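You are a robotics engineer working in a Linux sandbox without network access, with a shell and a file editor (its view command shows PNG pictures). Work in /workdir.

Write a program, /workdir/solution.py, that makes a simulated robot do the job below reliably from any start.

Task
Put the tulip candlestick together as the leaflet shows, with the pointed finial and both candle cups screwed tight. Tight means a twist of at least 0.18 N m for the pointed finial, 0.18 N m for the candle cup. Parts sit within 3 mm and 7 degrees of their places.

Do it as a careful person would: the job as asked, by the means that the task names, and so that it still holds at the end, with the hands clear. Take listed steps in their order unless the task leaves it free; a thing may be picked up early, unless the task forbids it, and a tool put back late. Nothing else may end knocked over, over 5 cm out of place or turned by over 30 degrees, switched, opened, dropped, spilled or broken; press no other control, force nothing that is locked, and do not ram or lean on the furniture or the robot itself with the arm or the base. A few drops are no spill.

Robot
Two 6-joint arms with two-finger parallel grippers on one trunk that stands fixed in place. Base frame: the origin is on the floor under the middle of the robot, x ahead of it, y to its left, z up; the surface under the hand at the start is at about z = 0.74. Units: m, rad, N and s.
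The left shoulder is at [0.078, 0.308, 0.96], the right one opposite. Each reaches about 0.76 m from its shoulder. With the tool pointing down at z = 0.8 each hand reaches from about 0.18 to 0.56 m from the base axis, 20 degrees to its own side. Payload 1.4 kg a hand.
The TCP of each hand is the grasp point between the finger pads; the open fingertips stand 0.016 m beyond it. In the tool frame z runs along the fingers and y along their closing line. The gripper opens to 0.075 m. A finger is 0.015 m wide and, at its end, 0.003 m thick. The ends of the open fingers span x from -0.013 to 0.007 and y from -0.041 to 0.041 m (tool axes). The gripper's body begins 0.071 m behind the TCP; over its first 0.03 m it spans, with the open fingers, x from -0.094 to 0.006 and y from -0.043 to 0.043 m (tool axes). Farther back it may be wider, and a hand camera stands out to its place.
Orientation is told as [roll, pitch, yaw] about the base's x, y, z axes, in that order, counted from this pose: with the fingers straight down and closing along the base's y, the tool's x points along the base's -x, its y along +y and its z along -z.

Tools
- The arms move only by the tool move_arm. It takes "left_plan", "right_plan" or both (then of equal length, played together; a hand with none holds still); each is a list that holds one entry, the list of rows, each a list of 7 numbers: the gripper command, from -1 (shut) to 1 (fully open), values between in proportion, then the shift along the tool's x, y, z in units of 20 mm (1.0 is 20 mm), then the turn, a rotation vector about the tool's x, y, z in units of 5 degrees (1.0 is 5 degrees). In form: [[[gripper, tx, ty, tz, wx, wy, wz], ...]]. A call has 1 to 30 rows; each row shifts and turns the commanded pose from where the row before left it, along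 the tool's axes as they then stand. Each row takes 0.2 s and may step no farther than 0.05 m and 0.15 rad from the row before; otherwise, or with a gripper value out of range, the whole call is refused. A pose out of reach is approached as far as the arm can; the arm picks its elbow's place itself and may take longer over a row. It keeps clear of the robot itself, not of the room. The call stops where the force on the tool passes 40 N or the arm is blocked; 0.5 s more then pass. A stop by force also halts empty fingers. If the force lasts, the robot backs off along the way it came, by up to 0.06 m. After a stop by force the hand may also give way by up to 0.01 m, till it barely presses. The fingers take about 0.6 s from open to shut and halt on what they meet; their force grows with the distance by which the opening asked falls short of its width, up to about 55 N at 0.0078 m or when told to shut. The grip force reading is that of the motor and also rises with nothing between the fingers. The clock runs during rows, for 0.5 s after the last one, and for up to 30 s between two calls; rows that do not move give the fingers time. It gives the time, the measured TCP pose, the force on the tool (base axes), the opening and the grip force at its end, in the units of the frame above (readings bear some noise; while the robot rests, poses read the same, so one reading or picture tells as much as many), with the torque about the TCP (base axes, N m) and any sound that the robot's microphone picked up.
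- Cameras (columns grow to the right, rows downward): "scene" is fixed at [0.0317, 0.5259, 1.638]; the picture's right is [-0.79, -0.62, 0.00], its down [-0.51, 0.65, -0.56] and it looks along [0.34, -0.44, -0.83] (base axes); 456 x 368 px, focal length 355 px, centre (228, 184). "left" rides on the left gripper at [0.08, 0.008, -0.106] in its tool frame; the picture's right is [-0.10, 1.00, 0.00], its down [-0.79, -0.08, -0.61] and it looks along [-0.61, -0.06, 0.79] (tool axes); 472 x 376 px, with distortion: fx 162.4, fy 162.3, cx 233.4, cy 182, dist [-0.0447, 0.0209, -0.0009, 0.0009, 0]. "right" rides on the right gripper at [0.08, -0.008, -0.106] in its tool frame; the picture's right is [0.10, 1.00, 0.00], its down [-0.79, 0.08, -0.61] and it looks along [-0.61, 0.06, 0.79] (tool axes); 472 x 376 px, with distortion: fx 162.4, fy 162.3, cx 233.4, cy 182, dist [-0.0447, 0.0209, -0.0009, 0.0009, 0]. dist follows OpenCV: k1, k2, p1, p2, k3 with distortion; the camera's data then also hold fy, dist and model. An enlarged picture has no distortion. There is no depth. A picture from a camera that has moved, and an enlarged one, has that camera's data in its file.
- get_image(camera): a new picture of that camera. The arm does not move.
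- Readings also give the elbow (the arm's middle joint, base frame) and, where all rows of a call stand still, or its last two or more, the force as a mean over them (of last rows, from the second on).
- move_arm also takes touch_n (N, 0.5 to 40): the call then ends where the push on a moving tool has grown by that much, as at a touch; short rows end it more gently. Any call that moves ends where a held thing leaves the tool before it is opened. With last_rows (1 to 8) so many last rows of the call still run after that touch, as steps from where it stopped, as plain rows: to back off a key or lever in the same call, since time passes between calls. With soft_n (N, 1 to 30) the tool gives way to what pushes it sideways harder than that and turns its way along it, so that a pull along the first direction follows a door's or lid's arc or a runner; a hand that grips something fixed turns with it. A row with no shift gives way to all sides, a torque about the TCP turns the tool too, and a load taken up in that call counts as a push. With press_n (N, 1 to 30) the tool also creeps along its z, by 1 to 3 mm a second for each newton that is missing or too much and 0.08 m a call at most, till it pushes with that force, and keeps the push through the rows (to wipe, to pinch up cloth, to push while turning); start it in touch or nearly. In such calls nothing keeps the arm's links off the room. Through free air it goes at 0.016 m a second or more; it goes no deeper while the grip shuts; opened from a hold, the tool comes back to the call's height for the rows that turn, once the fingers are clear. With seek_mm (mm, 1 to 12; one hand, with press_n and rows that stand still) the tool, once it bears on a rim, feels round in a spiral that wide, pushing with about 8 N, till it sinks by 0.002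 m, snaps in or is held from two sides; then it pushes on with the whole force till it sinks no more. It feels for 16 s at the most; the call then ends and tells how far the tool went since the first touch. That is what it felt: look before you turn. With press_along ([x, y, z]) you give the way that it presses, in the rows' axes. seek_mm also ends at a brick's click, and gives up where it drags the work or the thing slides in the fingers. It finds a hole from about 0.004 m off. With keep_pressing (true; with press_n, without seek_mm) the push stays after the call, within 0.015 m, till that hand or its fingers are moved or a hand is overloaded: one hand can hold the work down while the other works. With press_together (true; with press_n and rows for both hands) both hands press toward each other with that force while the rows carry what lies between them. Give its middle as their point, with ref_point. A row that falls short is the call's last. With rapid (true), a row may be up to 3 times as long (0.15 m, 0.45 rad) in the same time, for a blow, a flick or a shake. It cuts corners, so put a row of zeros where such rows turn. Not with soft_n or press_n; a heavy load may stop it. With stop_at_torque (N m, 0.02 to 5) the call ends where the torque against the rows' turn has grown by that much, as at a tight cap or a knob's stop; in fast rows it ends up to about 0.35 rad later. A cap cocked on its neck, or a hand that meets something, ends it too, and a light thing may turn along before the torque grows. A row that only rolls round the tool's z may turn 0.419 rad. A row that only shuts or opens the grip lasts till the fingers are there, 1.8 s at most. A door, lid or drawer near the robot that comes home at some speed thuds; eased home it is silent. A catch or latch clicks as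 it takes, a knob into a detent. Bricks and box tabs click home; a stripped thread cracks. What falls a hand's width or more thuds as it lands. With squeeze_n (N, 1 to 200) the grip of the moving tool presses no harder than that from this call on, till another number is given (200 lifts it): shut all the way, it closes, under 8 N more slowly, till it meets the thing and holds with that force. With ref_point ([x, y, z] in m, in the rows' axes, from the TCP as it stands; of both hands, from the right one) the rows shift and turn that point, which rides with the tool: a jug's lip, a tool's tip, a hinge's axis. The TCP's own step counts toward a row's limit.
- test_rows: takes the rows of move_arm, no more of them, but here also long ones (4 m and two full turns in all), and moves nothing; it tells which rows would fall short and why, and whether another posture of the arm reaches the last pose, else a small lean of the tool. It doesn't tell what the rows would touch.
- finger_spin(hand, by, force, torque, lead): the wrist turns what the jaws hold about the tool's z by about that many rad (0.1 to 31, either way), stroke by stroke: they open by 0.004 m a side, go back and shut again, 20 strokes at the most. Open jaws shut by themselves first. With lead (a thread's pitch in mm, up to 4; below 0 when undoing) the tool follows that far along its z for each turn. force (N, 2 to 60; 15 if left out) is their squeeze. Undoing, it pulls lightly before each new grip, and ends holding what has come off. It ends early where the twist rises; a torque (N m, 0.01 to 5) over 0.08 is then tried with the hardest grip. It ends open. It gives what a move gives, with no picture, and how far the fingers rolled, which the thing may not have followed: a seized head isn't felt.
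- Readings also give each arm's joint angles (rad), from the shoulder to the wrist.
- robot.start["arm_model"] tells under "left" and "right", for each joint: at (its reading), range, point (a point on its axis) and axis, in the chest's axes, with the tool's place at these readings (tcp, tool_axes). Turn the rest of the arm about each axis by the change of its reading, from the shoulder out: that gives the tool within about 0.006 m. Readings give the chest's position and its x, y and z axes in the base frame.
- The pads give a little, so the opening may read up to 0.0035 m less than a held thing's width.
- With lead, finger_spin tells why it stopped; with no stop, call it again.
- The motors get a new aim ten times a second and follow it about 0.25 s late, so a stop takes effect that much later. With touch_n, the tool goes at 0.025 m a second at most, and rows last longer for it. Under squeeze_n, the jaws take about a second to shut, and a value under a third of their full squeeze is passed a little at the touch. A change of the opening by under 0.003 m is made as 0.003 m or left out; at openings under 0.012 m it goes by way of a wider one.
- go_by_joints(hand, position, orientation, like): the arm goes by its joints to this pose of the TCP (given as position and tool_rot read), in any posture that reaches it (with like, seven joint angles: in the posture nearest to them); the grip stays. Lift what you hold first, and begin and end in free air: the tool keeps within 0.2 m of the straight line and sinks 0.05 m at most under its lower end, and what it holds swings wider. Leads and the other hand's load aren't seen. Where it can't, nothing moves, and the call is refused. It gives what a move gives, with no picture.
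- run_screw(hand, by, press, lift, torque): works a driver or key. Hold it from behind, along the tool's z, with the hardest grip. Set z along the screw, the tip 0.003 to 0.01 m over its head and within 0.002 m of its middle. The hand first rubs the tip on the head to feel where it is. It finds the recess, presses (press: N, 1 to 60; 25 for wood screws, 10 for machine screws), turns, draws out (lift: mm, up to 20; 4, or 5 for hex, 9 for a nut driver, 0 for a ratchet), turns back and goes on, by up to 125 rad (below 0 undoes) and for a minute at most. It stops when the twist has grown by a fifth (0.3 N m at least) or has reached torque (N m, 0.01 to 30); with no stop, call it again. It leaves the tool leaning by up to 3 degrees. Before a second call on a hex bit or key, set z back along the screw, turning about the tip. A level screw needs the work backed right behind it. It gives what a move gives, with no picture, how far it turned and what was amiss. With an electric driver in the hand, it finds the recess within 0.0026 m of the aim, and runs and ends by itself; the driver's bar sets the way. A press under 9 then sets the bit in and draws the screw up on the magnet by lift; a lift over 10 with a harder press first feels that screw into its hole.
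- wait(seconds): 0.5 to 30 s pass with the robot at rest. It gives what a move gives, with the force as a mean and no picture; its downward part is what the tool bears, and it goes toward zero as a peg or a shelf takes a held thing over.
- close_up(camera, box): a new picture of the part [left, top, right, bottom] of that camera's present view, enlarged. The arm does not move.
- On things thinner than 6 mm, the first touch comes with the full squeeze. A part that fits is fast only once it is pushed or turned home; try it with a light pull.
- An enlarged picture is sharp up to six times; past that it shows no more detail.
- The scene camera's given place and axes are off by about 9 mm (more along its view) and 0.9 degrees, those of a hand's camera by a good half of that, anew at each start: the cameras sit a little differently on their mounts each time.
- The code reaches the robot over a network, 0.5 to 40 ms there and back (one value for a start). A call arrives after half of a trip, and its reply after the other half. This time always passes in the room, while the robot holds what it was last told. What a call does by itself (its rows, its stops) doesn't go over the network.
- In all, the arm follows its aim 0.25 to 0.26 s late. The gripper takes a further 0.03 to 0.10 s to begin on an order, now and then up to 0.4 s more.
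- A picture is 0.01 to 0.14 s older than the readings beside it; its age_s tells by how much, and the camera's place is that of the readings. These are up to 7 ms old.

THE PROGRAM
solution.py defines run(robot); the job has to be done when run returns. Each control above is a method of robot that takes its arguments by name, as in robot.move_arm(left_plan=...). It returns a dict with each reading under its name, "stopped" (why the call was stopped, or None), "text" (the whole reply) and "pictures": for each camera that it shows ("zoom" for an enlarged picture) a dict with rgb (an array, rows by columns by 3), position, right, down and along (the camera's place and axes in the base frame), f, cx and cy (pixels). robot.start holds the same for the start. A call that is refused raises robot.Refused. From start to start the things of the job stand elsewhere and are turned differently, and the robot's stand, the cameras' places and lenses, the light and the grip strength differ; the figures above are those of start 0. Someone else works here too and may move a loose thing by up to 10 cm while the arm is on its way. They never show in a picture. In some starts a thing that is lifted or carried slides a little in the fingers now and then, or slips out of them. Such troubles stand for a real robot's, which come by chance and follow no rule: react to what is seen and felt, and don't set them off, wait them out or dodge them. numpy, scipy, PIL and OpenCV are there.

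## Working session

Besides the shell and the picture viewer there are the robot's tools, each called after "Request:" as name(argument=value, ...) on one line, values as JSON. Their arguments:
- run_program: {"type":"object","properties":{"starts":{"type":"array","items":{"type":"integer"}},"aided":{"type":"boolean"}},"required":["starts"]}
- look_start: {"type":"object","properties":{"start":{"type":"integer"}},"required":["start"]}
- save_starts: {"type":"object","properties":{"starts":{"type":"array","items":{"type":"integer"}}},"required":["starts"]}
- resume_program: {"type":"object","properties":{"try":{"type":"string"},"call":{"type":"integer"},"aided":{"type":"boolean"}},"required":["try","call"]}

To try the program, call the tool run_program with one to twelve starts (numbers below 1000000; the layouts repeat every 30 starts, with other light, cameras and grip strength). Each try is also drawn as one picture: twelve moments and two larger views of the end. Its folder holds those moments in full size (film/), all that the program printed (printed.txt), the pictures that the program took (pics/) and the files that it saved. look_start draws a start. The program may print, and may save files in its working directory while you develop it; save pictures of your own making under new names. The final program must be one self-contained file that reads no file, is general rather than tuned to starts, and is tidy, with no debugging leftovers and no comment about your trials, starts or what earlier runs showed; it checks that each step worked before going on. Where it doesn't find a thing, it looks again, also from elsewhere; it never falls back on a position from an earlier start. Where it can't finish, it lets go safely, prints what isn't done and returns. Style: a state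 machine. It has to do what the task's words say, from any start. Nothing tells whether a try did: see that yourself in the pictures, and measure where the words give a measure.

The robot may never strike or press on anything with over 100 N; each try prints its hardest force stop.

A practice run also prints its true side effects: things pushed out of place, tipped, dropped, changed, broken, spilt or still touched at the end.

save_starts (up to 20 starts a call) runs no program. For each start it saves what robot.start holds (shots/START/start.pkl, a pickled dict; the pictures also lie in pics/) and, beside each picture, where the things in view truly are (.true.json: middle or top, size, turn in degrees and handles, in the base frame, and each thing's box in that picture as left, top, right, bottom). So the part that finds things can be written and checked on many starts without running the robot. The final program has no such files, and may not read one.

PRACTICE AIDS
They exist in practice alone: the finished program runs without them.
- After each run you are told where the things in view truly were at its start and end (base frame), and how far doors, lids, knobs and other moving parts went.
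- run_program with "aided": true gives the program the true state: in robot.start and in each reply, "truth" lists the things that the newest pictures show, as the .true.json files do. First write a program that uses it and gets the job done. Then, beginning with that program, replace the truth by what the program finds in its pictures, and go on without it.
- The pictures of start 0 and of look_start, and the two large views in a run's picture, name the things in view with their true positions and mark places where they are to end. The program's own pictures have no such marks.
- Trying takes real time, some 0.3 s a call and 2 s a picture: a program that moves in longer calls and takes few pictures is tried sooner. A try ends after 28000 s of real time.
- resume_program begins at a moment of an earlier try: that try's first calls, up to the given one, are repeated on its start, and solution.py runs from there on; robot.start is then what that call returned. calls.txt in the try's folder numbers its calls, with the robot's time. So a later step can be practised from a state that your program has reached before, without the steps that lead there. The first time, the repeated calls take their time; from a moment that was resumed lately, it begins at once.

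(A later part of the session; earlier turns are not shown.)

```bash
cd /workdir; cat src/e_find.py src/f_shop.py
```

```text
# ---------------------------------------------------------------- finding things

GRID = np.stack(np.meshgrid(np.arange(0.14, 0.7, 0.005), np.arange(-0.62, 0.62, 0.005), [0], indexing='ij'), -1)[:, :, 0]
SPOTS = GRID.reshape(-1, 3)
BENCH = np.array([0.355, 0, 0])


def spots_near(point, reach):
    return SPOTS[np.hypot(*(SPOTS - point).T[:2]) < reach]


def stances(kind, fallen=False):
    """The poses in which a part can rest on the origin."""
    poses = []
    for tilt in (0, *kind.rests * fallen):
        symmetric = tilt % 180 == 0
        yaws = [0] if kind.round and symmetric else range(0, 180 if symmetric else 360, 15 if kind.round else 10)
        poses += [kind.resting(turn(yaw * DEG * UP) @ turn([tilt * DEG, 0, 0]), np.zeros(3)) for yaw in yaws]
    return poses


def likely_poses(view, kind, spots, most, known=Shape(), fallen=False):
    """Poses on the table at which the kind's colour fills its shape, the best first."""
    picture, options = view.pictures[0], stances(kind, fallen)
    size = int(5 * min(kind.radius, kind.height) * picture.f / 0.35)
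    unknown = cv2.dilate(view.cover(picture, known + view.gripper.placed(view.T)), np.ones((5, 5))) == 0
    contrast = picture.mask(kind.colour) * unknown * cv2.blur(0.8 * picture.mask('green') + picture.mask('tray'), (size, size))
    spots = spots + TRAY * UP
    uv = view.pixels(picture, spots + kind.middle / 2)
    spots = spots[picture.inside(uv) & (picture.sample(cv2.dilate(contrast, np.ones((15, 15))), uv[None])[0] > 0.05)]
    if not len(spots):
        return []
    scores, found = [], []
    for stance in options:
        core = apply(stance, kind.core)
        if kind.colour == 'white':  # wax looks white only where the light falls on it from above
            core = core[core[:, 2] > core[:, 2].max() - 8 * MM]
        scores.append(picture.sample(contrast, view.pixels(picture, spots[:, None] + core)).mean(1))
    best, which = np.max(scores, axis=0), np.argmax(scores, axis=0)
    while len(found) < most and best.max() > 0.08:
        i = best.argmax()
        found.append(pose(spots[i]) @ options[which[i]])
        best[np.linalg.norm(spots - spots[i], axis=1) < np.clip(kind.radius, 25 * MM, 45 * MM)] = 0
    return found


def ground(view, kind, point):
    """The spot under `point`, on the cloth or on a tray."""
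    picture = view.pictures[0]
    ring = [*point[:2], TRAY] + (kind.radius + 8 * MM) * np.array([towards(a) for a in np.arange(24) * 15 * DEG])
    greener = picture.sample(picture.mask('green') - picture.mask('tray'), view.pixels(picture, ring)[None])
    return np.array([*point[:2], TABLE if kind is FOOT or greener.mean() > 0 else TRAY])


def examine(view, kind, T, reach, screens, any_stance=False):
    """Fits a part that rests near the pose T. Its `score` tells how well edges and colour agree."""
    middle, fallen = apply(T, kind.middle), tilt_of(T) > 4 * DEG
    spot = ground(view, kind, middle)
    if any_stance:
        starts, spread = [pose(spot) @ stance for stance in stances(kind, True)], (6, 2.5, 5, 8)
    elif fallen or T[2, 3] > TRAY + 15 * MM:
        starts, spread = [T], (4, 2, 3, 4)
    else:
        yaws = [0] if kind.round else [-6, -2, 2, 6]
        starts, spread = [upright(spot, heading(T[:3, 0]) + yaw * DEG) for yaw in yaws], (6, 1.5, 0.7, 1e-3 if kind.round else 5)
    body = best_fit(kind.shape, starts, spread, view, reach, screens, level=True)
    match, shown = view.colour_match(body.solids(), kind.colour)
    body.score = (body.support + 0.25 * min(match, 0.6) - 0.1) * (shown > 0.3)
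    return body


def bare_spots(view):
    """Spots on the cloth or on a tray with nothing near them."""
    picture, found = view.pictures[0], []
    free = view.cover(picture, view.gripper.placed(view.T)) == 0
    for colour, height in (('green', TABLE), ('tray', TRAY)):
        mask = cv2.blur(picture.mask(colour) * free, (5, 5))
        bare = picture.sample(mask, view.pixels(picture, GRID + height * UP)) > 0.5
        found.append(GRID[cv2.distanceTransform(np.pad(bare, 1).astype(np.uint8), cv2.DIST_L2, 5)[1:-1, 1:-1] > 9] + height * UP)
    return np.vstack(found)


def work_spot(view, foot):
    """The place for the foot: on bare cloth, as near as may be to where both hands work well."""
    picture = view.pictures[0]
    bare = np.maximum(picture.mask('green'), cv2.dilate(view.cover(picture, STEM.placed(foot)), np.ones((9, 9))))
    spots = spots_near(BENCH, 0.09) + TABLE * UP
    disc = np.array([r * towards(a) for r in (0.03, 0.06, 0.074, 0.082) for a in np.arange(36) * 10 * DEG])
    taken = 1 - picture.sample(cv2.blur(bare, (3, 3)), view.pixels(picture, spots[:, None] + disc)).mean(1)
    return spots[(np.hypot(*((spots - BENCH) * [1, 0.5, 0]).T[:2]) + 0.5 * taken).argmin()]


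def calibrate(arms, sightings):
    """The arms' errors and the foot's places with which all sightings of it agree best, and each sighting's misfit.

    A sighting is an arm, its joint readings, the foot's pose in its camera and the number of the foot's place.
    """
    spread = np.array([3 * DEG] * 6 + [20 * MM] * 3)
    marks = np.array([[0, 0, 0], [0, 0, FOOT.height]])
    guesses = {place: (arm.true(q) @ arm.mount @ T)[:2, 3] for arm, q, T, place in sightings}

    def unpack(x):
        errors = {arm: x[9 * i:9 * i + 9] * spread for i, arm in enumerate(arms)}
        return errors, {place: np.append(guesses[place] + 0.02 * xy, TABLE) for place, xy in zip(guesses, x[18:].reshape(-1, 2))}

    def misfits(x):
        errors, places = unpack(x)
        rows = []
        for arm, q, T, place in sightings:
            seen = apply(T, marks)
            miss = apply(inv(arm.true(q, errors[arm]) @ arm.mount), places[place] + marks) - seen
            rows.append((miss - 0.5 * unit(seen) * (miss * unit(seen)).sum(1, keepdims=True)).ravel() / (0.7 * MM))
        return np.array(rows)

    def residuals(x):
        rows = misfits(x)
        return np.concatenate([(rows / (1 + (rows ** 2).mean(1, keepdims=True) / 4) ** 0.25).ravel(), x[:18]])

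    x = least_squares(residuals, np.zeros(18 + 2 * len(guesses)), method='lm').x
    return *unpack(x), np.sqrt((misfits(x) ** 2).mean(1))


def key_yaw(sights):
    """The direction of the key on the stem, from pairs of a view and the foot's pose in it."""
    yaws = np.arange(36) * 5 * DEG
    scores = np.array([[fit([Body(KEY, T @ upright([0, 0, 0], yaw - heading(T[:3, 0])), 0.2, 0.2)], [view], STEM.placed(T),
                            [(3, 9)]).support for yaw in yaws] for view, T in sights]).mean(0)
    off = wrap(yaws - yaws[scores.argmax()], np.pi)
    return yaws[scores.argmax()] + np.average(off, weights=np.exp(40 * scores) * (np.abs(off) < 12 * DEG))
# ---------------------------------------------------------------- what is where, and how to handle it

SWINGS = np.array([0, 20, -20, 40, -40, 65, -65, 90, -90, 115, -115]) * DEG


class Workshop:
    """Knows the foot, what is built on it, the loose parts and the steps that are left."""

    def __init__(self, robot):
        self.robot = robot
        self.arms = [Arm(robot, side) for side in ('left', 'right')]
        self.worker = self.arms[0]
        self.foot, self.bare = None, np.zeros((0, 3))
        self.loose, self.built, self.steps = [], [], list(STEPS)
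        self.setbacks = 0   # in the present step; a new attempt differs a little from the one before

    @property
    def step(self):
        return self.steps[0]

    @property
    def watcher(self):
        return self.other(self.worker)

    def other(self, arm):
        return self.arms[arm is self.arms[0]]

    def by_distance(self, T):
        return sorted(self.arms, key=lambda arm: arm.distance(T[:3, 3]))

    def missing(self, kind):
        return sum(step.kind is kind for step in self.steps) - sum(thing.kind is kind for thing in self.loose)

    def stick(self, *without):
        """The shape of what is built, in the foot's frame."""
        return sum((step.solids() for step in self.built if step not in without), STEM + KEY)

    def solids(self, *without):
        things = [thing.solids() for thing in self.loose if thing not in without]
        return sum(things, Shape() if self.foot is None or FOOT in without else self.stick(*without).placed(self.foot))

    def scenery(self, arm, *without, busy=()):
        other, solids = self.other(arm), self.solids(*without)
        return Scenery(apply(other.T, other.bulk()), *[solids.skin()] if solids else [], *busy)

    # -------- places to look from

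    def park(self, arm):
        T = pose(arm.shoulder * [1, 1, 0] + [0.25, 0, 1.0], hand_axes(0, 20 * DEG))
        if apart(arm.T, T)[0] > 0.03:
            arm.travel(T, self.scenery(arm))

    def overlook(self, arm, yaw, reach, pitch):
        """Takes the hand high over the table. Tells whether there is room for it there."""
        T = pose(arm.shoulder * [1, 1, 0] + reach * towards(yaw) + UP, hand_axes(yaw, pitch * DEG))
        scenery = self.scenery(arm)
        if not arm.reaches(T) or scenery.room(apply(T, arm.bulk())) < 35 * MM:
            return False
        arm.travel(T, scenery)
        return True

    def watch(self, arm, point, busy=(), nearest=0.25):
        """Takes the arm to where its camera sees `point` from the side, clear of the other hand's work."""
        scenery, bulk = self.scenery(arm, busy=busy), arm.bulk()
        swings = np.roll((0, 15, -15, 30, -30), -self.setbacks)
        for distance, slope, swing in itertools.product(nearest + 0.03 * np.arange(5), (22, 30, 38, 48), swings):
            T = arm.aimed(point, arm.bearing(point) + swing * DEG, slope * DEG, distance)
            if arm.reaches(T) and scenery.room(apply(T, bulk)) > 30 * MM:
                return arm.travel(T, self.scenery(arm))
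        raise Setback(f'the {arm.side} hand has no place to watch from')

    # -------- seeing the foot and the loose parts

    def sight_foot(self, arm, guess=None):
        """The foot as an arm that may be badly calibrated sees it: a view and the foot's pose, or None."""
        view, column = arm.look(), sum((step.solids() for step in self.built if step.kind.round and not step.x), STEM)
        spots = SPOTS[np.abs(SPOTS[:, 1]) < 0.25] if guess is None else spots_near(guess, 0.16)
        for T in likely_poses(view, FOOT, spots, 3):
            ray = T[:3, 3] - view.T[:3, 3]
            close = arm.enlarge(view, FOOT.box(T, 15 * MM))
            body = best_fit(column, [pose(share * ray) @ T for share in np.arange(-0.15, 0.16, 0.05)], (15, 15, 4), close, 30 * MM)
            if fit([body], [close], passes=FINE).support > 0.25:
                close = arm.enlarge(close, apply(body.T, [[0, 0, 0.06], [0, 0, 0.135]]))
                if fit([body], [close], passes=FINE).support > (0.33 if self.built else 0.4):
                    return close, body.T
        return None

    def forget_moved(self, arm, view, things):
        """Forgets those of the things that the view shows to have left their places. Tells whether there were any."""
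        count = len(self.loose)
        for thing in list(things):
            kind, screens = thing.kind, self.solids(thing)
            match, shown = view.colour_match(thing.solids(), kind.colour)
            if shown > 0.9 and match < 0.2 and screens.hides(apply(thing.T, kind.core), view.T[:3, 3]).mean() < 0.3:
                if examine(arm.enlarge(view, kind.box(thing.T, 15 * MM)), kind, thing.T, 15 * MM, screens).score < 0.27:
                    self.loose.remove(thing)
        return len(self.loose) < count

    def survey(self, arm, kinds, fallen=False):
        """Looks at the table for parts of the given kinds that are not accounted for."""
        view = arm.look()
        self.bare = thinned(np.vstack([bare_spots(view), self.bare]), 5 * MM)
        self.forget_moved(arm, view, [thing for thing in self.loose if arm.distance(thing.middle) < 0.55])
        known, found, closes = self.solids(), [], []
        for kind in filter(self.missing, kinds):
            for T in likely_poses(view, kind, spots_near(arm.shoulder, 0.66), self.missing(kind) + 2, known, fallen):
                middle = apply(T, kind.middle)
                close = next((c for at, size, c in closes if np.linalg.norm(at - middle) + kind.size < size + 8 * MM), None)
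                if close is None:
                    close = arm.enlarge(view, kind.box(T, 20 * MM))
                    closes.append((middle, kind.size, close))
                found.append((examine(close, kind, T, (18 if fallen else 12) * MM, known, fallen), kind))
        for body, kind in sorted(found, key=lambda pair: -pair[0].score):
            shared = (Scenery(self.solids().skin()).tree.query(body.solids().skin())[0] < 5 * MM).mean()
            if body.score > 0.42 and self.missing(kind) and shared < 0.12:
                self.loose.append(Thing(kind, body.T))

    def refine(self, arm, thing, reach):
        """Measures a resting thing again from close by. Returns the view."""
        kind = thing.kind
        view = arm.look(kind.box(thing.T, reach))
        body = examine(view, kind, thing.T, reach, self.solids(thing, kind))
        if body.score < 0.36:
            self.loose = [other for other in self.loose if other is not thing]
            raise Setback(f'the {kind.name} is not where it was')
        thing.T = body.T
        return view

    # -------- taking and putting down

    def approaches(self, arm, thing, aside):
        """The hand's yaws and pitches (in degrees) for taking the thing as it rests, the handiest first."""
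        kind, ahead, tilt = thing.kind, arm.bearing(thing.middle), tilt_of(thing.T) / DEG
        if not kind.round:
            along = ahead + wrap(heading(thing.T[:3, 0]) - ahead, np.pi)
            return itertools.product((along, along + np.pi), kind.pitches if tilt < 45 else (0, 12, 24, -12))
        if tilt < 15 or tilt > 165:
            return itertools.product(ahead + aside + SWINGS[:9], kind.pitches if tilt < 15 else (44, 36, -34))
        down = heading(-thing.T[:3, 2])
        pitches = sorted((46, 41, 35, 28, 15, 0, -15, -30), key=lambda pitch: abs(tilt - pitch))
        return [way for pitch in pitches for way in ((down + np.pi, -pitch), (down, pitch))]

    def grasp_for(self, arm, thing, cost, aside=0.0):
        """The best pose from which the arm can take the thing, with its `cost` for what follows and for lack of room."""
        kind = thing.kind
        point, width = kind.grip(thing.T)
        point = apply(thing.T, point) + (0, 1.5, -1.5)[self.setbacks % 3] * MM * UP
        scenery, bulk = self.scenery(arm, thing, kind), (arm.hand(min(WIDE_OPEN, width + 26 * MM)) + CAMERA).skin()
        floor, best = thing.solids().corners()[:, 2].min() + 2 * MM, (np.inf, None)
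        for yaw, pitch in self.approaches(arm, thing, aside):
            T = backed(pose(point, hand_axes(yaw, pitch * DEG)), kind.grip_depth * MM)
            rise = max(0, floor - apply(T, bulk)[:, 2].min())
            T = lifted(T, rise)
            way = [T, backed(T, kind.standoff / 2), backed(T, kind.standoff)]
            cramped = 0.7 * max(0, 7 - min(scenery.gap(apply(via, bulk)) for via in way) / MM)
            if rise < 5 * MM and cramped < best[0] and arm.reaches(*way, lifted(T, 0.04), pose(0.012 * towards(arm.bearing(point))) @ T):
                best = min(best, (cramped + cost(arm, T), T), key=lambda option: option[0])
            if best[0] == 0:
                break
        return best

    def take(self, arm, thing, cost, aside=0.0):
        """Closes the hand on a resting thing. Returns the hand's pose."""
        kind = thing.kind

        def planned():
            T = self.grasp_for(arm, thing, cost, aside)[1]
            if T is None:
                raise Setback(f'the {kind.name} is out of reach')
            return T

        point, width = kind.grip(thing.T)
        arm.opening = min(WIDE_OPEN, width + 26 * MM)
        first = planned()
        arm.travel(backed(first, kind.standoff), self.scenery(arm))
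        view = self.refine(arm, thing, 22 * MM)
        neighbours = [other for other in self.loose if other is not thing and apart(other.T, thing.T)[0] < 0.16]
        if self.forget_moved(arm, view, neighbours):
            raise Setback(f'a part next to the {kind.name} has been moved')
        grasp = planned()
        if apart(grasp, first)[1] > 15 * DEG:
            arm.travel(backed(grasp, kind.standoff), self.scenery(arm))
        arm.glide(backed(grasp, 25 * MM))
        for back in (9 * MM, 0):
            arm.creep(backed(grasp, back), grasp[:3, 2])
            before = apply(thing.T, point)
            self.refine(arm, thing, 8 * MM)
            grasp = pose(apply(thing.T, point) - before) @ grasp
        arm.settle(grasp, 2 * MM)
        arm.close_on(kind)
        if abs(arm.gap - width) > 5 * MM:
            raise Setback(f'the fingers did not close on the {kind.name}')
        held = inv(arm.T) @ thing.T
        arm.load = Thing(kind, pose(-apply(held, point) * [0, 1, 0]) @ held)
        return grasp

    def lift_clear(self, arm):
        """Lifts the load straight up, off the table or off the candlestick."""
        aside, up, _ = self.offset(arm.T @ arm.load.T)
        height = max(40, (self.step.kind.clear + 20 - up) * (aside < 30)) * MM
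        arm.glide_first([lifted(arm.true(arm.goal), share * height) for share in (1, 0.7, 0.4)], 10 * MM)

    def rest_for(self, arm, held):
        """The hand's pose for putting a held part down as nearly upright as may be, and the part's tilt; or None."""
        kind, scenery = held.kind, self.scenery(arm)
        bulk, bare = (arm.hand(kind.width * MM + 12 * MM) + CAMERA).skin(), cKDTree(self.bare[:, :2])
        spots = [spot for spot in thinned(self.bare, 0.05) if np.hypot(*(spot - self.foot[:3, 3])[:2]) > 0.17]
        spots = sorted(spots, key=lambda spot: abs(arm.distance(spot) - 0.28) + 0.1 * abs(arm.bearing(spot)))[:10]
        lean = np.arccos(-held.T[2, 2]) / DEG
        for tilt in (0, kind.rights / 2, kind.rights, *kind.rests, lean):
            for spot, swing in itertools.product(spots, SWINGS):
                outward = arm.bearing(spot)
                axes = hand_axes(outward + swing)
                axes = turn(unit(np.cross(axes @ held.T[:3, 2], UP)) * (lean - tilt) * DEG) @ axes
                rest = kind.resting(axes @ held.T[:3, :3], spot)
                T, corners = rest @ inv(held.T), apply(rest, kind.shape.corners())
                if apply(T, bulk)[:, 2].min() < spot[2] - 1 * MM:
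                    break
                handy = tilt <= kind.rights or tilt == lean or rest[:3, 2] @ towards(outward) < -0.3
                if (handy and bare.query(corners[:, :2])[0].max() < 40 * MM and scenery.gap(corners) > 30 * MM
                        and scenery.gap(apply(T, bulk)) > 15 * MM and arm.reaches(T, lifted(T, 0.035), backed(T, 0.04))):
                    return T, tilt
        return None

    # -------- a part and its seat

    def spin_for(self, arm, held):
        """How to turn a part, held in the pose `held`, about its axis so that the arm can seat it; or None."""
        kind, seat = self.step.kind, self.foot @ self.step.seat
        if -held[2, 2] < np.cos(48 * DEG):
            return None
        ahead = wrap(arm.bearing(seat[:3, 3]) + np.pi / 2 - heading((seat @ inv(held))[:3, 1]))
        spins = ahead + SWINGS if kind.round else [np.round(ahead / np.pi) * np.pi]
        scenery, bulk = Scenery(self.solids().skin()), (arm.hand(kind.width * MM + 15 * MM) + CAMERA).skin()
        best, most = None, 0
        for spin in spins:
            way = [self.foot @ self.step.over(height) @ upright([0, 0, 0], spin) @ inv(held) for height in (-3, kind.clear + 25)]
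            room = min(15 * MM, *[scenery.room(apply(T, bulk[bulk[:, 2] < -20 * MM])) for T in way])
            if room > most + 3 * MM and arm.reaches(*way):
                best, most = spin, room
        return best

    def find_in_hand(self, arm, view):
        """The load as the hand's own camera sees it, allowing for it to have slid or swivelled between the fingers."""
        hand, T = arm.T, arm.T @ arm.load.T
        starts = [moved(T, np.append(np.zeros(3), angle * DEG * hand[:3, 1]), hand[:3, 3]) for angle in range(-32, 33, 8)]
        return best_fit(arm.load.kind.shape, starts, (3, 3, 3, 2), view, 16 * MM, arm.hand().placed(hand))

    def measure(self, T, spread, held=False):
        """Fits the step's part, expected at T, and the candlestick to what both hands see."""
        arm, kind, seat = self.worker, self.step.kind, self.step.seat
        spread = *spread, 1e-3 if kind.round else 3
        part, stick = Body(kind.shape, T, *spread), Body(self.stick(), self.foot, 3, 1.5, 0.3, 1.5)
        points = np.vstack([kind.box(T, 8 * MM), apply(self.foot @ seat, [0, 0, max(kind.entry - 35, -14) * MM])])
        views = [arm.look(points), self.watcher.look(points).loosen(2.5, 2.5, 0.4, 0.4)]
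        hand = arm.hand().placed(arm.T)
        if not held:
            fit([stick], views, hand + part.solids())
            part.T = stick.T @ inv(self.foot) @ T
        fit([part, stick], views, hand, COARSE if held else FINE)
        if held:
            slid = self.find_in_hand(arm, views[0]).loosen(*spread)
            if np.abs(kind.box(slid.T) - kind.box(part.T)).max() > 3 * MM:
                if fit([slid], views, hand + stick.solids()).support > part.support + 0.03:
                    part = fit([slid, stick], views, hand, FINE)
        if stick.support < 0.3:
            raise Setback('the candlestick is not where it was')
        level = upright([0, 0, 0], heading(stick.T[:3, 0]))
        self.foot = pose((stick.T @ seat)[:3, 3] - (level @ seat)[:3, 3]) @ level
        return part

    def located(self, T, spread, held=False):
        """The pose of the step's part, which has to be near T."""
        part = self.measure(T, spread, held)
        if part.support < 0.3:
            raise Setback(f'the {self.step.kind.name} is not where it was')
        return part.T

    def offset(self, T):
        """How a pose of the step's part lies to its seat: sideways and up in mm, and its lean."""
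        local = inv(self.foot @ self.step.seat) @ T
        return np.hypot(*local[:2, 3]) / MM, local[2, 3] / MM, tilt_of(local)

    def seated(self, T):
        aside, up, lean = self.offset(T)
        square = self.step.kind.round or abs(wrap(heading(T[:3, 0]) - heading(self.foot[:3, 0]), np.pi)) < 10 * DEG
        return aside < 2.5 and up < self.step.kind.thread + 2 and lean < 6 * DEG and square

    def measure_load(self):
        arm = self.worker
        T = self.located(arm.T @ arm.load.T, (2.5, 2.5, 2), held=True)
        arm.load.T = inv(arm.T) @ T
        return self.offset(T)

    def height_over_seat(self, guess):
        return self.offset(self.located(self.foot @ self.step.over(guess), (0.7, 1.5, 1)))[1]

    def find_over_seat(self):
        """The pose of the step's part if it sits in its seat or is caught over it, else None."""
        step, kind = self.step, self.step.kind
        view = self.worker.look(np.vstack([kind.box(self.foot @ step.over(height), 12 * MM) for height in (0, kind.clear)]))
        starts = [self.foot @ step.over(height) @ upright([0, 0, 0], yaw * DEG)
                  for height in np.linspace(0, kind.clear, 4) for yaw in range(0, 1 if kind.round else 180, 6)]
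        part = best_fit(kind.shape, starts, (3, 4, 5, 4), view, 8 * MM, self.solids())
        part = self.measure(part.T, (3, 3, 4))
        aside, up, _ = self.offset(part.T)
        return part.T if part.support > 0.35 and up > -2.5 and aside < 20 else None
```

```bash
cd /workdir; cat src/g_job.py; cat drops.py
```

```text
# ---------------------------------------------------------------- the job

class Job(Workshop):
    """The state machine: each state is a method that returns the next one."""
    PATIENCE, PATIENCE_IN_ALL = 12, 40
    LOOKOUTS = (10, 0.26, 8), (45, 0.25, 8), (0, 0.38, 18), (35, 0.42, 25), (70, 0.26, 0), (-20, 0.2, -8)  # inward, reach, pitch

    def __init__(self, robot):
        super().__init__(robot)
        self.sightings, self.spot, self.slides, self.foot_placed = [], BENCH, 0, False
        self.up = self.all_setbacks = 0

    def run(self, state=None):
        state = state or self.prepare
        while state and self.setbacks < self.PATIENCE and self.all_setbacks < self.PATIENCE_IN_ALL:
            state = self.attempt(state)
        self.finish()

    def attempt(self, action):
        try:
            return action()
        except (Setback, self.robot.Refused, ValueError, cv2.error) as trouble:
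            self.note(trouble)
            return self.recover

    def note(self, trouble):
        print(f'Setback: {trouble}')
        self.setbacks += 1
        self.all_setbacks += 1

    def finish(self):
        """Leaves the hands empty and clear, and says what is not done."""
        arm = self.worker
        if arm.load and arm.load.kind is not FOOT:
            self.attempt(self.put_down)
        if arm.opening == 0:
            self.attempt(lambda: arm.let_go(0.05))
        for each in (arm, self.watcher):
            self.attempt(lambda: self.park(each))
        print('Not done: ' + ', '.join(step.kind.name for step in self.steps) if self.steps else 'The candlestick is complete.')

    # -------- getting ready

    def prepare(self):
        for arm in self.arms:
            if not any(self.overlook(arm, 0, 0.25, pitch) and arm.tune_camera() for pitch in (20, 5, 35)):
                raise Setback(f'the {arm.side} camera does not show the fingers')
        return self.find_foot

    def find_foot(self):
        yaw = 0 if self.foot is None else heading(self.foot[:3, 0])
        for (reach, pitch), arm in itertools.product(((0.3, 30), (0.22, 20), (0.36, 35)), self.arms):
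            sight = self.overlook(arm, arm.bearing(np.array([0.5, 0, 0])), reach, pitch) and self.sight_foot(arm)
            if sight:
                self.foot, self.worker = upright([*sight[1][:2, 3], TABLE], yaw), arm
                return self.measure_foot
            self.park(arm)
        raise Setback('the foot is not to be seen')

    def measure_foot(self):
        """Both cameras see the foot from several sides, which also calibrates the arms."""
        place, point, fresh, views = len(self.sightings), self.foot[:3, 3] + 0.05 * UP, [], []
        for arm in (self.worker, self.watcher):
            self.park(self.other(arm))
            for swing, slope in ((0, 45), (35, 55), (25, 30), (-30, 30), (-40, 58)):
                scenery, bulk = self.scenery(arm), arm.bulk()
                options = (arm.aimed(point, arm.bearing(point) + share * swing * DEG, (slope + more) * DEG, distance)
                           for distance in (0.3, 0.34, 0.38) for share in (1, 0.6) for more in (0, -8, 8))
                T = next((T for T in options if T[2, 3] > 0.89 and arm.reaches(T) and scenery.room(apply(T, bulk)) > 45 * MM), None)
                if T is not None:
                    arm.travel(T, scenery)
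                    sight = self.sight_foot(arm, point)
                    if sight:
                        fresh.append((arm, arm.q, inv(sight[0].T) @ sight[1], place))
                        views.append(sight[0])
        if min(sum(sighting[0] is arm for sighting in fresh) for arm in self.arms) < (1 if self.sightings else 3):
            raise Setback('too few views show the foot')
        errors, places, misfit = calibrate(self.arms, self.sightings + fresh)
        if np.median(misfit[place:]) > 2.5:
            raise Setback('the views of the foot disagree')
        self.sightings += fresh
        for arm in self.arms:
            arm.error = errors[arm]
        yaw = heading(self.foot[:3, 0])
        if any(step.kind is ARM for step in self.steps):
            for (arm, q, _, _), view in zip(fresh, views):
                view.T = arm.true(q) @ arm.mount
            yaw = key_yaw([(view, view.T @ sighting[2]) for sighting, view in zip(fresh, views)]) % np.pi
        self.foot, self.worker = upright(places[place], yaw), self.watcher
        return self.review if self.foot_placed else self.find_parts

    def find_parts(self):
        for arm, (reach, pitch) in itertools.product(self.arms, ((0.28, 10), (0.36, 14), (0.22, 5))):
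            kinds = [kind for kind in PARTS if kind.side == arm.side and self.missing(kind)]
            if kinds:
                self.park(self.other(arm))
                if self.overlook(arm, 0, reach, pitch):
                    self.survey(arm, kinds)
        return self.move_foot

    def move_foot(self):
        """Eases the heavy foot and slides it to where both hands reach all of the candlestick from above."""
        foot = Thing(FOOT, self.foot)
        swing = wrap(np.pi / 2 - heading(self.foot[:3, 0]), np.pi)
        if self.slides == 3 or np.hypot(*(foot.middle - self.spot)[:2]) < 30 * MM and abs(swing) < 42 * DEG:
            self.foot_placed = True
            return self.next_step
        arm = self.worker = self.by_distance(self.foot)[self.slides == 2]
        self.slides += 1
        self.park(self.watcher)
        self.overlook(arm, arm.bearing(BENCH), 0.31, 14)
        spot = self.spot = work_spot(arm.look(), self.foot)
        swing = np.clip(swing, -24 * DEG, 24 * DEG)

        def carried(T):
            return upright(spot, swing) @ pose(-foot.T[:3, 3]) @ T

        def cost(arm, T):
            return 0 if arm.reaches(carried(T), lifted(carried(T), 0.06), lifted(T, 0.06)) else np.inf

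        grasp = self.take(arm, foot, cost, (arm.bearing(spot) - swing - arm.bearing(foot.middle)) / 2)
        start, eased = arm.T, lifted(carried(grasp), 0.045)
        arm.glide(lifted(grasp, 0.045))
        arm.glide(eased, 10 * MM)
        arm.glide(pose((eased - arm.T)[:3, 3] * [0.7, 0.7, 0]) @ eased, 10 * MM)
        arm.glide(carried(grasp), 8 * MM)
        self.foot = upright([*(arm.T @ inv(start) @ foot.T)[:2, 3], TABLE], heading(self.foot[:3, 0]) + swing)
        arm.let_go(0.07)
        return self.measure_foot

    # -------- one step of the leaflet

    def next_step(self):
        if not self.steps:
            return self.review
        return self.search if self.missing(self.step.kind) else self.fetch

    def fetch(self):
        kind = self.step.kind
        thing = min((thing for thing in self.loose if thing.kind is kind), key=lambda thing: thing.middle[0])
        if kind.reversible and thing.T[2, 2] - 0.2 * thing.T[0, 2] < 0:
            thing.T = thing.T @ pose(2 * kind.middle, turn([np.pi, 0, 0]))

        def cost(arm, T):
            """Nothing if the part can go straight to its seat, more if it has to be stood up first."""
            held = Thing(kind, inv(T) @ thing.T)
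            if self.spin_for(arm, held.T) is not None:
                return 0
            rest = self.rest_for(arm, held)
            return np.inf if rest is None else 1 + rest[1] / 90 + 2 * (rest[1] > kind.rights)

        near, far = self.by_distance(thing.T)
        price = self.grasp_for(near, thing, cost)[0]
        arm = self.worker = far if price > 0 and self.grasp_for(far, thing, cost)[0] < price else near
        self.steps.sort(key=lambda step: -arm.distance((self.foot @ step.seat)[:3, 3]) * (step.kind is kind))
        if apart(self.watcher.T, thing.T)[0] < 0.3:
            self.park(self.watcher)
        self.take(arm, thing, cost)
        self.loose.remove(thing)
        self.lift_clear(arm)
        return self.place

    def place(self):
        arm, step, kind = self.worker, self.step, self.step.kind
        spin = self.spin_for(arm, arm.load.T)
        if spin is None:
            self.note(f'the {kind.name} has to be taken anew')
            return self.put_down

        def hand(height):
            return self.foot @ step.over(height) @ upright([0, 0, 0], spin) @ inv(arm.load.T)

        def enter():
            for height in [kind.clear + 6] * (kind.clear > kind.entry + 5) + [kind.entry + 7]:
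                arm.creep(hand(height))
                aside, _, lean = self.measure_load()
                if aside > 4.5 or lean > 5 * DEG:
                    return False
            arm.creep(hand(kind.entry + 1))
            if not arm.creep(hand(kind.entry - 4)):
                arm.follow([arm.goal], arm.SHAKE, 8)
            arm.glide(hand(kind.thread - 3), 5 * MM, shake=arm.SHAKE / 2, fade=2)
            return self.measure_load()[1] < kind.thread + 2

        busy = [apply(hand(height), arm.bulk(WIDE_OPEN)) for height in (0, kind.clear / 2, kind.clear + 20)]
        self.watch(self.watcher, (self.foot @ step.over(kind.entry))[:3, 3], busy)
        arm.travel(hand(kind.clear + 24), self.scenery(arm))
        self.measure_load()
        for _ in range(4):
            if enter():
                arm.let_go(0.03)
                return self.check
            arm.glide(lifted(arm.true(arm.goal), 15 * MM))
            arm.glide(hand(kind.clear + 24))
        raise Setback(f'the {kind.name} does not go down')

    def check(self):
        kind = self.step.kind
        T = self.located(self.foot @ self.step.over(kind.thread), (1.5, 3, 2))
        if not self.seated(T):
            raise Setback(f'the {kind.name} is not in its seat')
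        if not kind.round:
            self.foot = upright(self.foot[:3, 3], heading(T[:3, 0]))
        self.up = self.offset(T)[1]
        return self.screw if kind.thread else self.step_done

    def screw(self):
        """Turns the part down stroke by stroke till it resists, then feels whether it bears the twist asked."""
        step, kind = self.step, self.step.kind
        arm = self.worker = self.by_distance(self.foot @ step.seat)[0]
        ahead, up = arm.bearing((self.foot @ step.seat)[:3, 3]), self.up
        opening, height = (kind.width + 20) * MM, kind.grip_z + kind.grip_depth

        def hand(angle, rise=0):
            return pose((self.foot @ step.over(up + height + rise))[:3, 3], hand_axes(ahead + angle))

        def roll(end, stride, rise=0, **options):
            start = wrap(heading(arm.true(arm.goal)[:3, 1]) - np.pi / 2 - ahead)
            angles = np.linspace(start, end, int(abs(end - start) / stride) + 2)[1:]
            return arm.sweep([hand(angle, rise) for angle in angles], **options)

        def grip(angle, squeeze):
            nonlocal height
            roll(angle, 0.33)
            for _ in range(3):
                arm.settle(hand(angle), 2 * MM)
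                arm.fingers_to(0, squeeze)
                excess = arm.gap / MM - kind.width
                if abs(excess) < 3:
                    return
                arm.fingers_to(opening)
                height += 2.1 * np.sign(excess)
            raise Setback(f'the fingers did not close on the {kind.name}')

        def bears_twist():
            grip(0, 200)
            for angle in np.arange(1, 11) * -2 * DEG:
                roll(angle, 1)
                if arm.moment[2] > TIGHT:
                    return True
            return False

        half = next((half for half in np.array([102, 90, 75, 60]) * DEG if arm.reaches(hand(half, 30), hand(0), hand(-half))), None)
        if half is None:
            raise Setback(f'the {kind.name} is out of reach for screwing')
        busy = [apply(hand(angle, rise), arm.bulk(opening)) for angle in np.linspace(-half, half, 9) for rise in (0, 30)]
        self.watch(self.watcher, (self.foot @ step.over(10))[:3, 3], busy)
        arm.opening = opening
        arm.travel(hand(half, 30), self.scenery(arm))
        arm.creep(hand(half))
        for stroke in range(int(1.4 * kind.thread * np.pi / half) + 4):
            if stroke % 3 == 0:
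                up = self.height_over_seat(up)
            idle = stroke >= 3 and up > kind.thread - 0.6
            if idle and stroke % 3 == 0:  # the thread has not caught: a turn back sets the part square on it
                grip(-half, 28)
                roll(half, 0.22, stop_at_torque=0.3)
                arm.fingers_to(opening)
            grip(half, 28)
            free = roll(-half, 0.22 if up > 1.2 else 0.16, -8 * idle, stop_at_torque=0.2)
            arm.fingers_to(opening)
            up = max(0, up - THREAD_PITCH * half / np.pi) if free else self.height_over_seat(up)
            if not free and up < 1.5:
                tight = bears_twist()
                roll(0, 1)
                arm.fingers_to(opening)
                if tight:
                    arm.glide(hand(0, 30))
                    return self.step_done
        raise Setback(f'the {kind.name} does not come tight')

    def step_done(self):
        self.built.append(self.steps.pop(0))
        self.setbacks = 0
        return self.next_step

    # -------- after a setback

    def recover(self):
        """Goes on with a part that is still in the hand; else clears both hands away."""
        arm = self.worker
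        if arm.load and arm.load.kind is not FOOT:
            arm.close_on(arm.load.kind)
            if arm.gap > 5 * MM:
                self.lift_clear(arm)
                return self.place if self.setbacks % 2 else self.put_down
        arm.let_go(0.05)
        for each in (arm, self.watcher):
            self.park(each)
            each.fingers_to(WIDE_OPEN)
        if self.foot is None:
            return self.prepare
        return self.review if self.foot_placed and self.setbacks % 5 else self.find_foot

    def put_down(self):
        """Stands the part in the hand on a bare spot, from where it is taken anew."""
        arm, kind = self.worker, self.worker.load.kind
        seen = self.find_in_hand(arm, arm.look(kind.box(arm.T @ arm.load.T, 15 * MM)))
        if seen.support > 0.35:
            arm.load.T = inv(arm.T) @ seen.T
        rest = self.rest_for(arm, arm.load)
        if rest is None:
            raise Setback(f'there is no place to put the {kind.name} down')
        T, tilt = rest
        if apart(self.watcher.T, T)[0] < 0.3:
            self.park(self.watcher)
        arm.travel(lifted(T, 0.03), self.scenery(arm))
        arm.creep(lifted(T, -3 * MM))
        part = Thing(kind, T @ arm.load.T)
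        if tilt <= kind.rights:
            spot = np.array([*part.middle[:2], part.solids().corners()[:, 2].min()])
            part.T = kind.resting(leaning(part.T[:3, 2]).T @ part.T[:3, :3], spot)
        self.loose.append(part)
        arm.let_go(0.05, 12 * MM)
        return self.recover

    def review(self):
        """Looks at the candlestick from two sides: is all of it there, and does the next part already sit on it?"""
        for arm in (self.watcher, self.worker):
            self.watch(arm, self.foot[:3, 3] + 0.12 * UP, nearest=0.31)
        points = apply(self.foot, list(itertools.product((-0.12, 0.12), (-0.07, 0.07), (0, 0.23))))
        views = [self.worker.look(points), self.watcher.look(points).loosen(2.5, 2.5, 0.4, 0.4)]
        yaws = [0] if any(step.kind is ARM for step in self.steps) else range(-84, 90, 6)
        stick = best_fit(self.stick(), [self.foot @ upright([0, 0, 0], yaw * DEG) for yaw in yaws], (4, 1.5, 0.3, 3), views[0], 12 * MM, level=True)
        if fit([stick], views).support < 0.3:
            self.note('the candlestick is not where it was')
            return self.find_foot
        self.foot = upright(stick.T[:3, 3], heading(stick.T[:3, 0]))
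        for step in {step.x: step for step in self.built}.values():
            part = Body(step.kind.shape, stick.T @ step.seat, 1, 1, 1)
            if not step.kind.thread and fit([part], views, self.stick(step).placed(stick.T), FINE).support < 0.25:
                self.note(f'a {step.kind.name} has left its seat')
                self.built.remove(step)
                self.steps = sorted(self.steps + [step], key=STEPS.index)
        if not self.steps:
            return None
        for step in [step for step in self.steps if step.kind is self.step.kind and self.missing(step.kind)]:
            self.steps.sort(key=lambda other: other is not step)
            T = self.find_over_seat()
            if T is not None and self.seated(T):
                return self.check
            if T is not None:
                self.loose.append(Thing(step.kind, T))
                break
        return self.next_step

    def search(self):
        """Looks all over the table for the step's part, which may have been moved or have fallen over."""
        kind = self.step.kind
        arms = sorted(self.arms, key=lambda arm: arm.side != kind.side)
        for (inward, reach, pitch), arm in itertools.product(self.LOOKOUTS, arms):
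            self.park(self.other(arm))
            yaw = (inward + 7 * (self.setbacks % 3 - 1)) * DEG * -np.sign(arm.shoulder[1])
            if self.overlook(arm, yaw, reach, pitch):
                self.survey(arm, sorted(PARTS, key=lambda other: other is not kind), fallen=True)
                if not self.missing(kind):
                    break
        if not any(thing.kind is kind for thing in self.loose):
            raise Setback(f'the {kind.name} is not to be seen')
        return self.fetch


def run(robot):
    Job(robot).run()
# dev only: opens the fingers in the middle of a carry
DROPPED=set(); RNG=[]
_oldfollow=Arm.follow
def follow(a,path,*x,**k):
    j=S.job; caller=sys._getframe(1).f_code.co_name; up=sys._getframe(2).f_code.co_name
    if not RNG: RNG.append(np.random.default_rng(int(abs(a.robot.start['left_position'][0])*1e4)+CONF.get('seed',0)))
    key=len(j.built)
    if a.load and caller=='travel' and up=='place' and key not in DROPPED and j.step.kind.name in CONF['drop'] and len(path)>8:
        DROPPED.add(key); n=int(len(path)*RNG[0].uniform(*CONF.get('when',(0.3,0.9)))); n=min(n,24)
        real=a.robot.r
        class Opener:
            Refused=real.Refused
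            def move_arm(s,**kw):
                for row in kw[a.side+'_plan'][0][n:]: row[0]=1.0
                return real.move_arm(**kw)
        a.robot.r=Opener()
        try: _oldfollow(a,path[:n+4])
        finally: a.robot.r=real
        log('DROPPED',j.step.kind.name,'at',mm(a.true(path[n])[:3,3]))
        raise Setback('injected drop')
    return _oldfollow(a,path,*x,**k)
Arm.follow=follow
```

```bash
cd /workdir; cat dev.py hooks.py sol_dev.py tmp/dbg.py; ls runs | tail -12; ls runs/029_start3
```

```text
"""Development harness: logging, recording, replay, resume."""
import sys, os, pickle, time, io, json, glob, traceback
import numpy as np, cv2
sys.path.insert(0,'/workdir')
import main as M
from main import *
np.set_printoptions(precision=1,suppress=True,linewidth=200)
class S: robot=None; n=0; t=0; truth=[]; job=None; fits=[]; shots=0
def mm(v): return (np.array(v)*1e3).round(1)
def log(*a): print(f'[{S.n} {S.t:.0f}s]',*a)
def pack(r):
    r=dict(r)
    if 'pictures' in r: r['pictures']={k:{**p,'rgb':cv2.imencode('.png',np.asarray(p['rgb']),[cv2.IMWRITE_PNG_COMPRESSION,1])[1]} for k,p in r['pictures'].items()}
    return r
def unpack(r):
    if 'pictures' in r: r['pictures']={k:{**p,'rgb':cv2.imdecode(p['rgb'],1)} for k,p in r['pictures'].items()}
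    return r
class Tap:
    def __init__(s,robot,start=None,record=True):
        s.r=robot; s.start=start or robot.start; s.Refused=robot.Refused
        s.f=open('rec.pkl','wb') if record else None
        if s.f: pickle.dump(('start',{},pack(s.start)),s.f)
    def __getattr__(s,name):
        def call(**k):
            try: r=getattr(s.r,name)(**k)
            except s.Refused as e:
                if s.f: pickle.dump((name,k,str(e)),s.f); s.f.flush()
                raise
            S.n+=1; S.t=r.get('t',S.t)
            if r.get('truth') is not None: S.truth=r['truth']
            if s.f: pickle.dump((name,k,pack(r)),s.f); s.f.flush()
            if name not in('get_image','close_up'):
                ex=[l for l in r['text'].split('\n') if l.strip() and not l.startswith(('t:','left_','right_','chest ')) and 'allow' not in l]
                if ex: log('TEXT',' | '.join(ex)[:330])
            return r
        return call
class End(BaseException): pass
class Replay:
    class Refused(Exception): pass
    def __init__(s,d,skip=0,stop=10**9):
        s.f=open(d+'/rec.pkl','rb'); s.start=unpack(pickle.load(s.f)[2]); s.stop=stop
        while skip>0: skip-=not isinstance(pickle.load(s.f)[2],str)
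    def __getattr__(s,name):
        def call(**k):
            if S.n>=s.stop: raise End('stop')
            try: n,kk,r=pickle.load(s.f)
            except EOFError: raise End('eof')
            if n!=name: raise End(f'replay has {n}, asked {name}')
            if isinstance(r,str): raise s.Refused(r)
            return unpack(r)
        return call
NAMED={k:v for k,v in vars(M).items() if isinstance(v,Kind)}; NAMED.update({f'step{i}':s for i,s in enumerate(STEPS)})
class P(pickle.Pickler):
    def persistent_id(s,o):
        if isinstance(o,Tap): return 'robot'
        if isinstance(o,(Kind,Step)): return next(k for k,v in NAMED.items() if v is o)
class U(pickle.Unpickler):
    def persistent_load(s,k): return S.robot if k=='robot' else NAMED[k]
def overlay(view,bodies,screens=Shape(),level=-1,text='',crop=True):
    pic=view.pictures[level]; im=cv2.resize(pic.rgb.clip(0,255).astype(np.uint8),None,fx=2,fy=2,interpolation=cv2.INTER_CUBIC)
    for k,b in enumerate(bodies):
        o=sum((x.solids() for x in bodies if x is not b),screens)
        for _,_,uv,_,_ in view.sight(b.solids(),o,[pic]):
            for u,v in uv*2+0.5: cv2.circle(im,(int(round(u)),int(round(v))),1,[(0,255,255),(0,255,0),(255,0,255)][k%3],-1)
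    cv2.putText(im,text,(5,28),0,0.9,(255,255,0),2); return im
def show(name,views,bodies,screens=Shape(),text='',levels=(-1,)):
    os.makedirs('ov',exist_ok=True)
    im=np.hstack([overlay(v,bodies,screens,l,text) for v in views for l in levels if l<len(v.pictures)])
    cv2.imwrite(f'ov/{S.n:04d}_{name}.jpg',im[...,::-1],[cv2.IMWRITE_JPEG_QUALITY,80])
def true_of(kind,T):
    c=[t for t in S.truth if t['name'].endswith(kind.name)]; mid=apply(T,kind.middle)
    return min(c,key=lambda t:np.linalg.norm(np.array(t['centre'])-mid)) if c else None
def versus(kind,T):
    t=true_of(kind,T)
    if t is None: return '(no truth)'
    return f"err{mm(apply(T,kind.middle)-t['centre'])}"+(f" yaw{np.degrees(wrap(heading(T[:3,0])-t['yaw']*DEG,np.pi)):.1f}" if kind in(ARM,FOOT) else '')+(f" tilt{t['tilt']}" if t['tilt'] else '')
def after(owner,name):
    def deco(f):
        old=getattr(owner,name)
        def new(*a,**k):
            r=old(*a,**k); f(r,*a,**k); return r
        new.__name__=name; setattr(owner,name,new)
    return deco
def states(names):
    for name in names:
        def wrapit(name):
            old=getattr(Job,name)
            def new(self):
                log('==',name,self.step.kind.name if self.steps else '',f'real {time.time()-S.t0:.0f}')
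                if S.save:
                    os.makedirs('st',exist_ok=True); P(open(f'st/{S.n:04d}_{name}.pkl','wb')).dump(self)
                return old(self)
            new.__name__=name; setattr(Job,name,new)
        if hasattr(Job,name): wrapit(name)
def go(robot,state=None,save=True):
    import hooks
    S.t0=time.time(); S.save=save
    if state:
        d=os.path.dirname(os.path.dirname(state)); n,name=os.path.basename(state)[:-4].split('_',1); S.n=int(n)
        S.robot=Tap(robot,Replay(d).start,save)
        if save: open('first','w').write(n)
        S.job=U(open(state,'rb')).load(); first=getattr(S.job,name)
    else:
        S.robot=Tap(robot,None,save); S.job=Job(S.robot); first=None
    try: S.job.run(first)
    except Exception: traceback.print_exc(file=sys.stdout)
    log('END',f'real {time.time()-S.t0:.0f}')
def live(robot):
    out=sys.stdout; sys.stdout=open('log.txt','w',buffering=1)
    go(robot,None if len(robot.start.get('pictures',{}))==3 and robot.start.get('t',9)<1 else open('/workdir/resume.txt').read().strip())
    sys.stdout=out
    L=open('log.txt').read().split('\n')
    print('\n'.join(l[:70] for l in L if l.startswith(('Not ','The ','Trace')) or l.startswith('Setback') and 'injected' not in l or 'END' in l))
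def replay(d,state=None,stop=10**9):
    d=os.path.abspath(d); first=int(open(d+'/first').read()) if os.path.exists(d+'/first') else 0
    if state is not None: state=sorted(glob.glob(f'{d}/st/{state:04d}_*'),key=os.path.getmtime)[0]
    R=Replay(d,int(os.path.basename(state)[:4])-first if state else 0,stop); os.makedirs('/workdir/tmp/rp',exist_ok=True); os.chdir('/workdir/tmp/rp')
    try: go(R,state,False)
    except End as e: print('replay ended:',e)
if __name__=='__main__':
    import dev
    dev.replay(sys.argv[1],*[int(a) for a in sys.argv[2:]])
from dev import *
import main as M
states('prepare find_foot measure_foot find_parts move_foot next_step search fetch place check screw review recover finish put_down'.split())
@after(Arm,'tune_camera')
def _(r,a): d=inv(a.given_mount)@a.mount; log('mount',a.side,mm(d[:3,3]),np.degrees(turn_of(d[:3,:3])),a.balance*100)
@after(Job,'sight_foot')
def _(r,j,a,g=None):
    log('sight',a.side,r and versus(FOOT,r[1]).split(' yaw')[0],'q',np.degrees(a.q).round(0))
    if r: b=fit([Body(STEM,r[1])],[r[0]],passes=[(3,9)]); show('foot',[r[0]],[b],text=f'{b.support:.2f}',levels=(1,2))
@after(M,'calibrate')
def _(r,arms,s):
    for a in arms: log('cal',a.side,np.degrees(r[0][a][:6]),mm(r[0][a][6:]))
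    log('misfit',r[2],[mm(p) for p in r[1].values()])
@after(Job,'measure_foot')
def _(r,j): log('foot',mm(j.foot[:3,3]),versus(FOOT,j.foot))
@after(M,'examine')
def _(b,view,kind,T,*a):
    log('  exam',kind.name,mm(b.T[:3,3]),f'tilt {np.degrees(tilt_of(b.T)):.0f} sup {b.support:.2f} score {b.score:.2f} n {b.count}',versus(kind,b.T)); show('exam_'+kind.name.split()[-1],[view],[b],text=f'{kind.name} {b.score:.2f}')
@after(Job,'survey')
def _(r,j,*a,**k): log('loose',[(t.kind.name.split()[-1],*(t.T[:2,3]*1e3).round().astype(int).tolist()) for t in j.loose])
states(['step_done'])
@after(M,'fit')
def _(r,bodies,views,screens=Shape(),passes=None):
    if len(bodies)==2: S.lastfit=(bodies,views,screens)
    if len(views)==2 and len(bodies)==1 and views[1].pictures[-1] is not getattr(S,'lp',None) and sys._getframe(2).f_code.co_name=='review':
        log('  review',len(r.shape),f'sup {r.support:.2f} n {r.count}',mm(r.T[:3,3]),f'yaw {np.degrees(heading(r.T[:3,0])):.1f}'); show(f'rev{len(r.shape)}',views,[r],screens)
@after(M,'work_spot')
def _(r,*a): log('spot',mm(r))
@after(Arm,'settle')
def _(r,a,T,*x,**k): log('   settle',a.side[0],mm(a.T[:3,3]-T[:3,3]),f'{np.degrees(apart(a.T,T)[1]):.1f}')
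oldn=Arm.nudge; NUD=[]
def nudge(a,T): oldn(a,T); NUD.append(' '.join(f'{x:.1f}' for x in mm(a.T[:3,3]-T[:3,3])))
Arm.nudge=nudge
oldc=Arm.creep
def creep(a,*x):
    NUD.clear(); r=oldc(a,*x); log('   creep',r,' | '.join(NUD)); return r
Arm.creep=creep
@after(Job,'take')
def _(r,j,a,thing,*x): log('took',thing.kind.name,f'gap {a.gap*1e3:.1f} miss',mm((inv(r)@a.T)[:3,3]),f'pitch {180-np.degrees(tilt_of(r)):.0f}','load',mm(apply(a.load.T,thing.kind.grip_z*MM*UP)),f'lean {np.degrees(np.arccos(-a.load.T[2,2])):.0f}')
@after(Job,'watch')
def _(r,j,a,p,*x,**k): c=a.T@a.mount; log('watch',a.side,mm(c[:3,3]-p),'q',np.degrees(a.q).round(0))
old=Job.measure
def measure(j,T,spread,*x,**k):
    try: return old(j,T,spread,*x,**k)
    finally:
        (p,s),views,sc=S.lastfit; kind=j.step.kind; loc=inv(s.T@j.step.seat)@p.T; w=j.watcher
        tp=true_of(kind,p.T); tf=true_of(FOOT,s.T); ta=true_of(ARM,s.T); tx=''
        if tp and tf:
            seat=np.array(tf['centre'])+[0,0,-0.06+j.step.z*MM]
            if j.step.x and ta: seat[:2]=ta['centre'][:2]; d=towards(ta['yaw']*DEG); seat+=d*np.sign(d@s.T[:3,0])*j.step.x*MM
            tx=f"true{mm(np.array(tp['centre'])-kind.middle-seat)} tilt{tp['tilt']} foot{mm(np.array(tf['centre'])[:2])}y{tf['yaw']}"
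        log('  meas',mm(s.T[:3,:3]@loc[:3,3]),f'lean{np.degrees(tilt_of(loc)):.1f}'+('' if kind.round else f' yaw{np.degrees(wrap(heading(loc[:3,0]),np.pi)):.1f}'),f'sup {p.support:.2f}/{s.support:.2f} dp',mm(p.T[:3,3]-T[:3,3]),'w',mm(apply(views[1].T@inv(w.T@w.mount),T[:3,3])-T[:3,3]),tx)
        show('meas',views,[p,s],sc,f'{kind.name} {p.support:.2f} {s.support:.2f}')
Job.measure=measure

@after(Arm,'sweep')
def _(r,a,p,**k):
    if a.opening==0: log('   roll',len(p),r,a.moment[2],a.gap)
@after(Job,'find_in_hand')
def _(b,j,a,v):
    T=a.T@a.load.T; d=np.abs(a.load.kind.box(b.T)-a.load.kind.box(T)).max()
    if d>3*MM: log('  inhand',f'sup {b.support:.2f}',mm((inv(a.T)@b.T-a.load.T)[:3,3]),f'{np.degrees(tilt_of(inv(T)@b.T)):.0f}deg'); show('inhand',[v],[b],a.hand().placed(a.T))
oldnote=Job.note
def note(j,t):
    log('SETBACK',t,[(x['name'].split()[-1],mm(x['centre']).astype(int).tolist(),x['tilt']) for x in S.truth if x['name'].endswith(j.step.kind.name)] if j.steps else '')
    if isinstance(t,Exception) and not isinstance(t,Setback): traceback.print_exception(t,file=sys.stdout)
    oldnote(j,t)
    if j.setbacks>=CONF.get('patience',99) or time.time()-S.t0>CONF.get('real',1e9): j.setbacks=99
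Job.note=note
CONF=json.load(open('/workdir/conf.json'))
if CONF.get('script'): exec(open('/workdir/'+CONF['script']).read())
import sys; sys.path.insert(0,'/workdir')
import dev
def run(robot): dev.live(robot)
import sys; sys.path.insert(0,'/workdir')
from dev import *
import dev
def load(d,n):
    S.robot=Tap(Replay(d),None,False); f=sorted(glob.glob(f'{d}/st/{n:04d}_*'),key=os.path.getmtime)[0]; return U(open(f,'rb')).load()
021_start17
022_start17
023_start17
024_start17
025_start17
026_start0
026_start8
027_start8
028_start31
028_start32
029_start3
029_start4
calls.txt
film
film.png
log.txt
ov
pics
printed.txt
rec.pkl
solution.py
st
```

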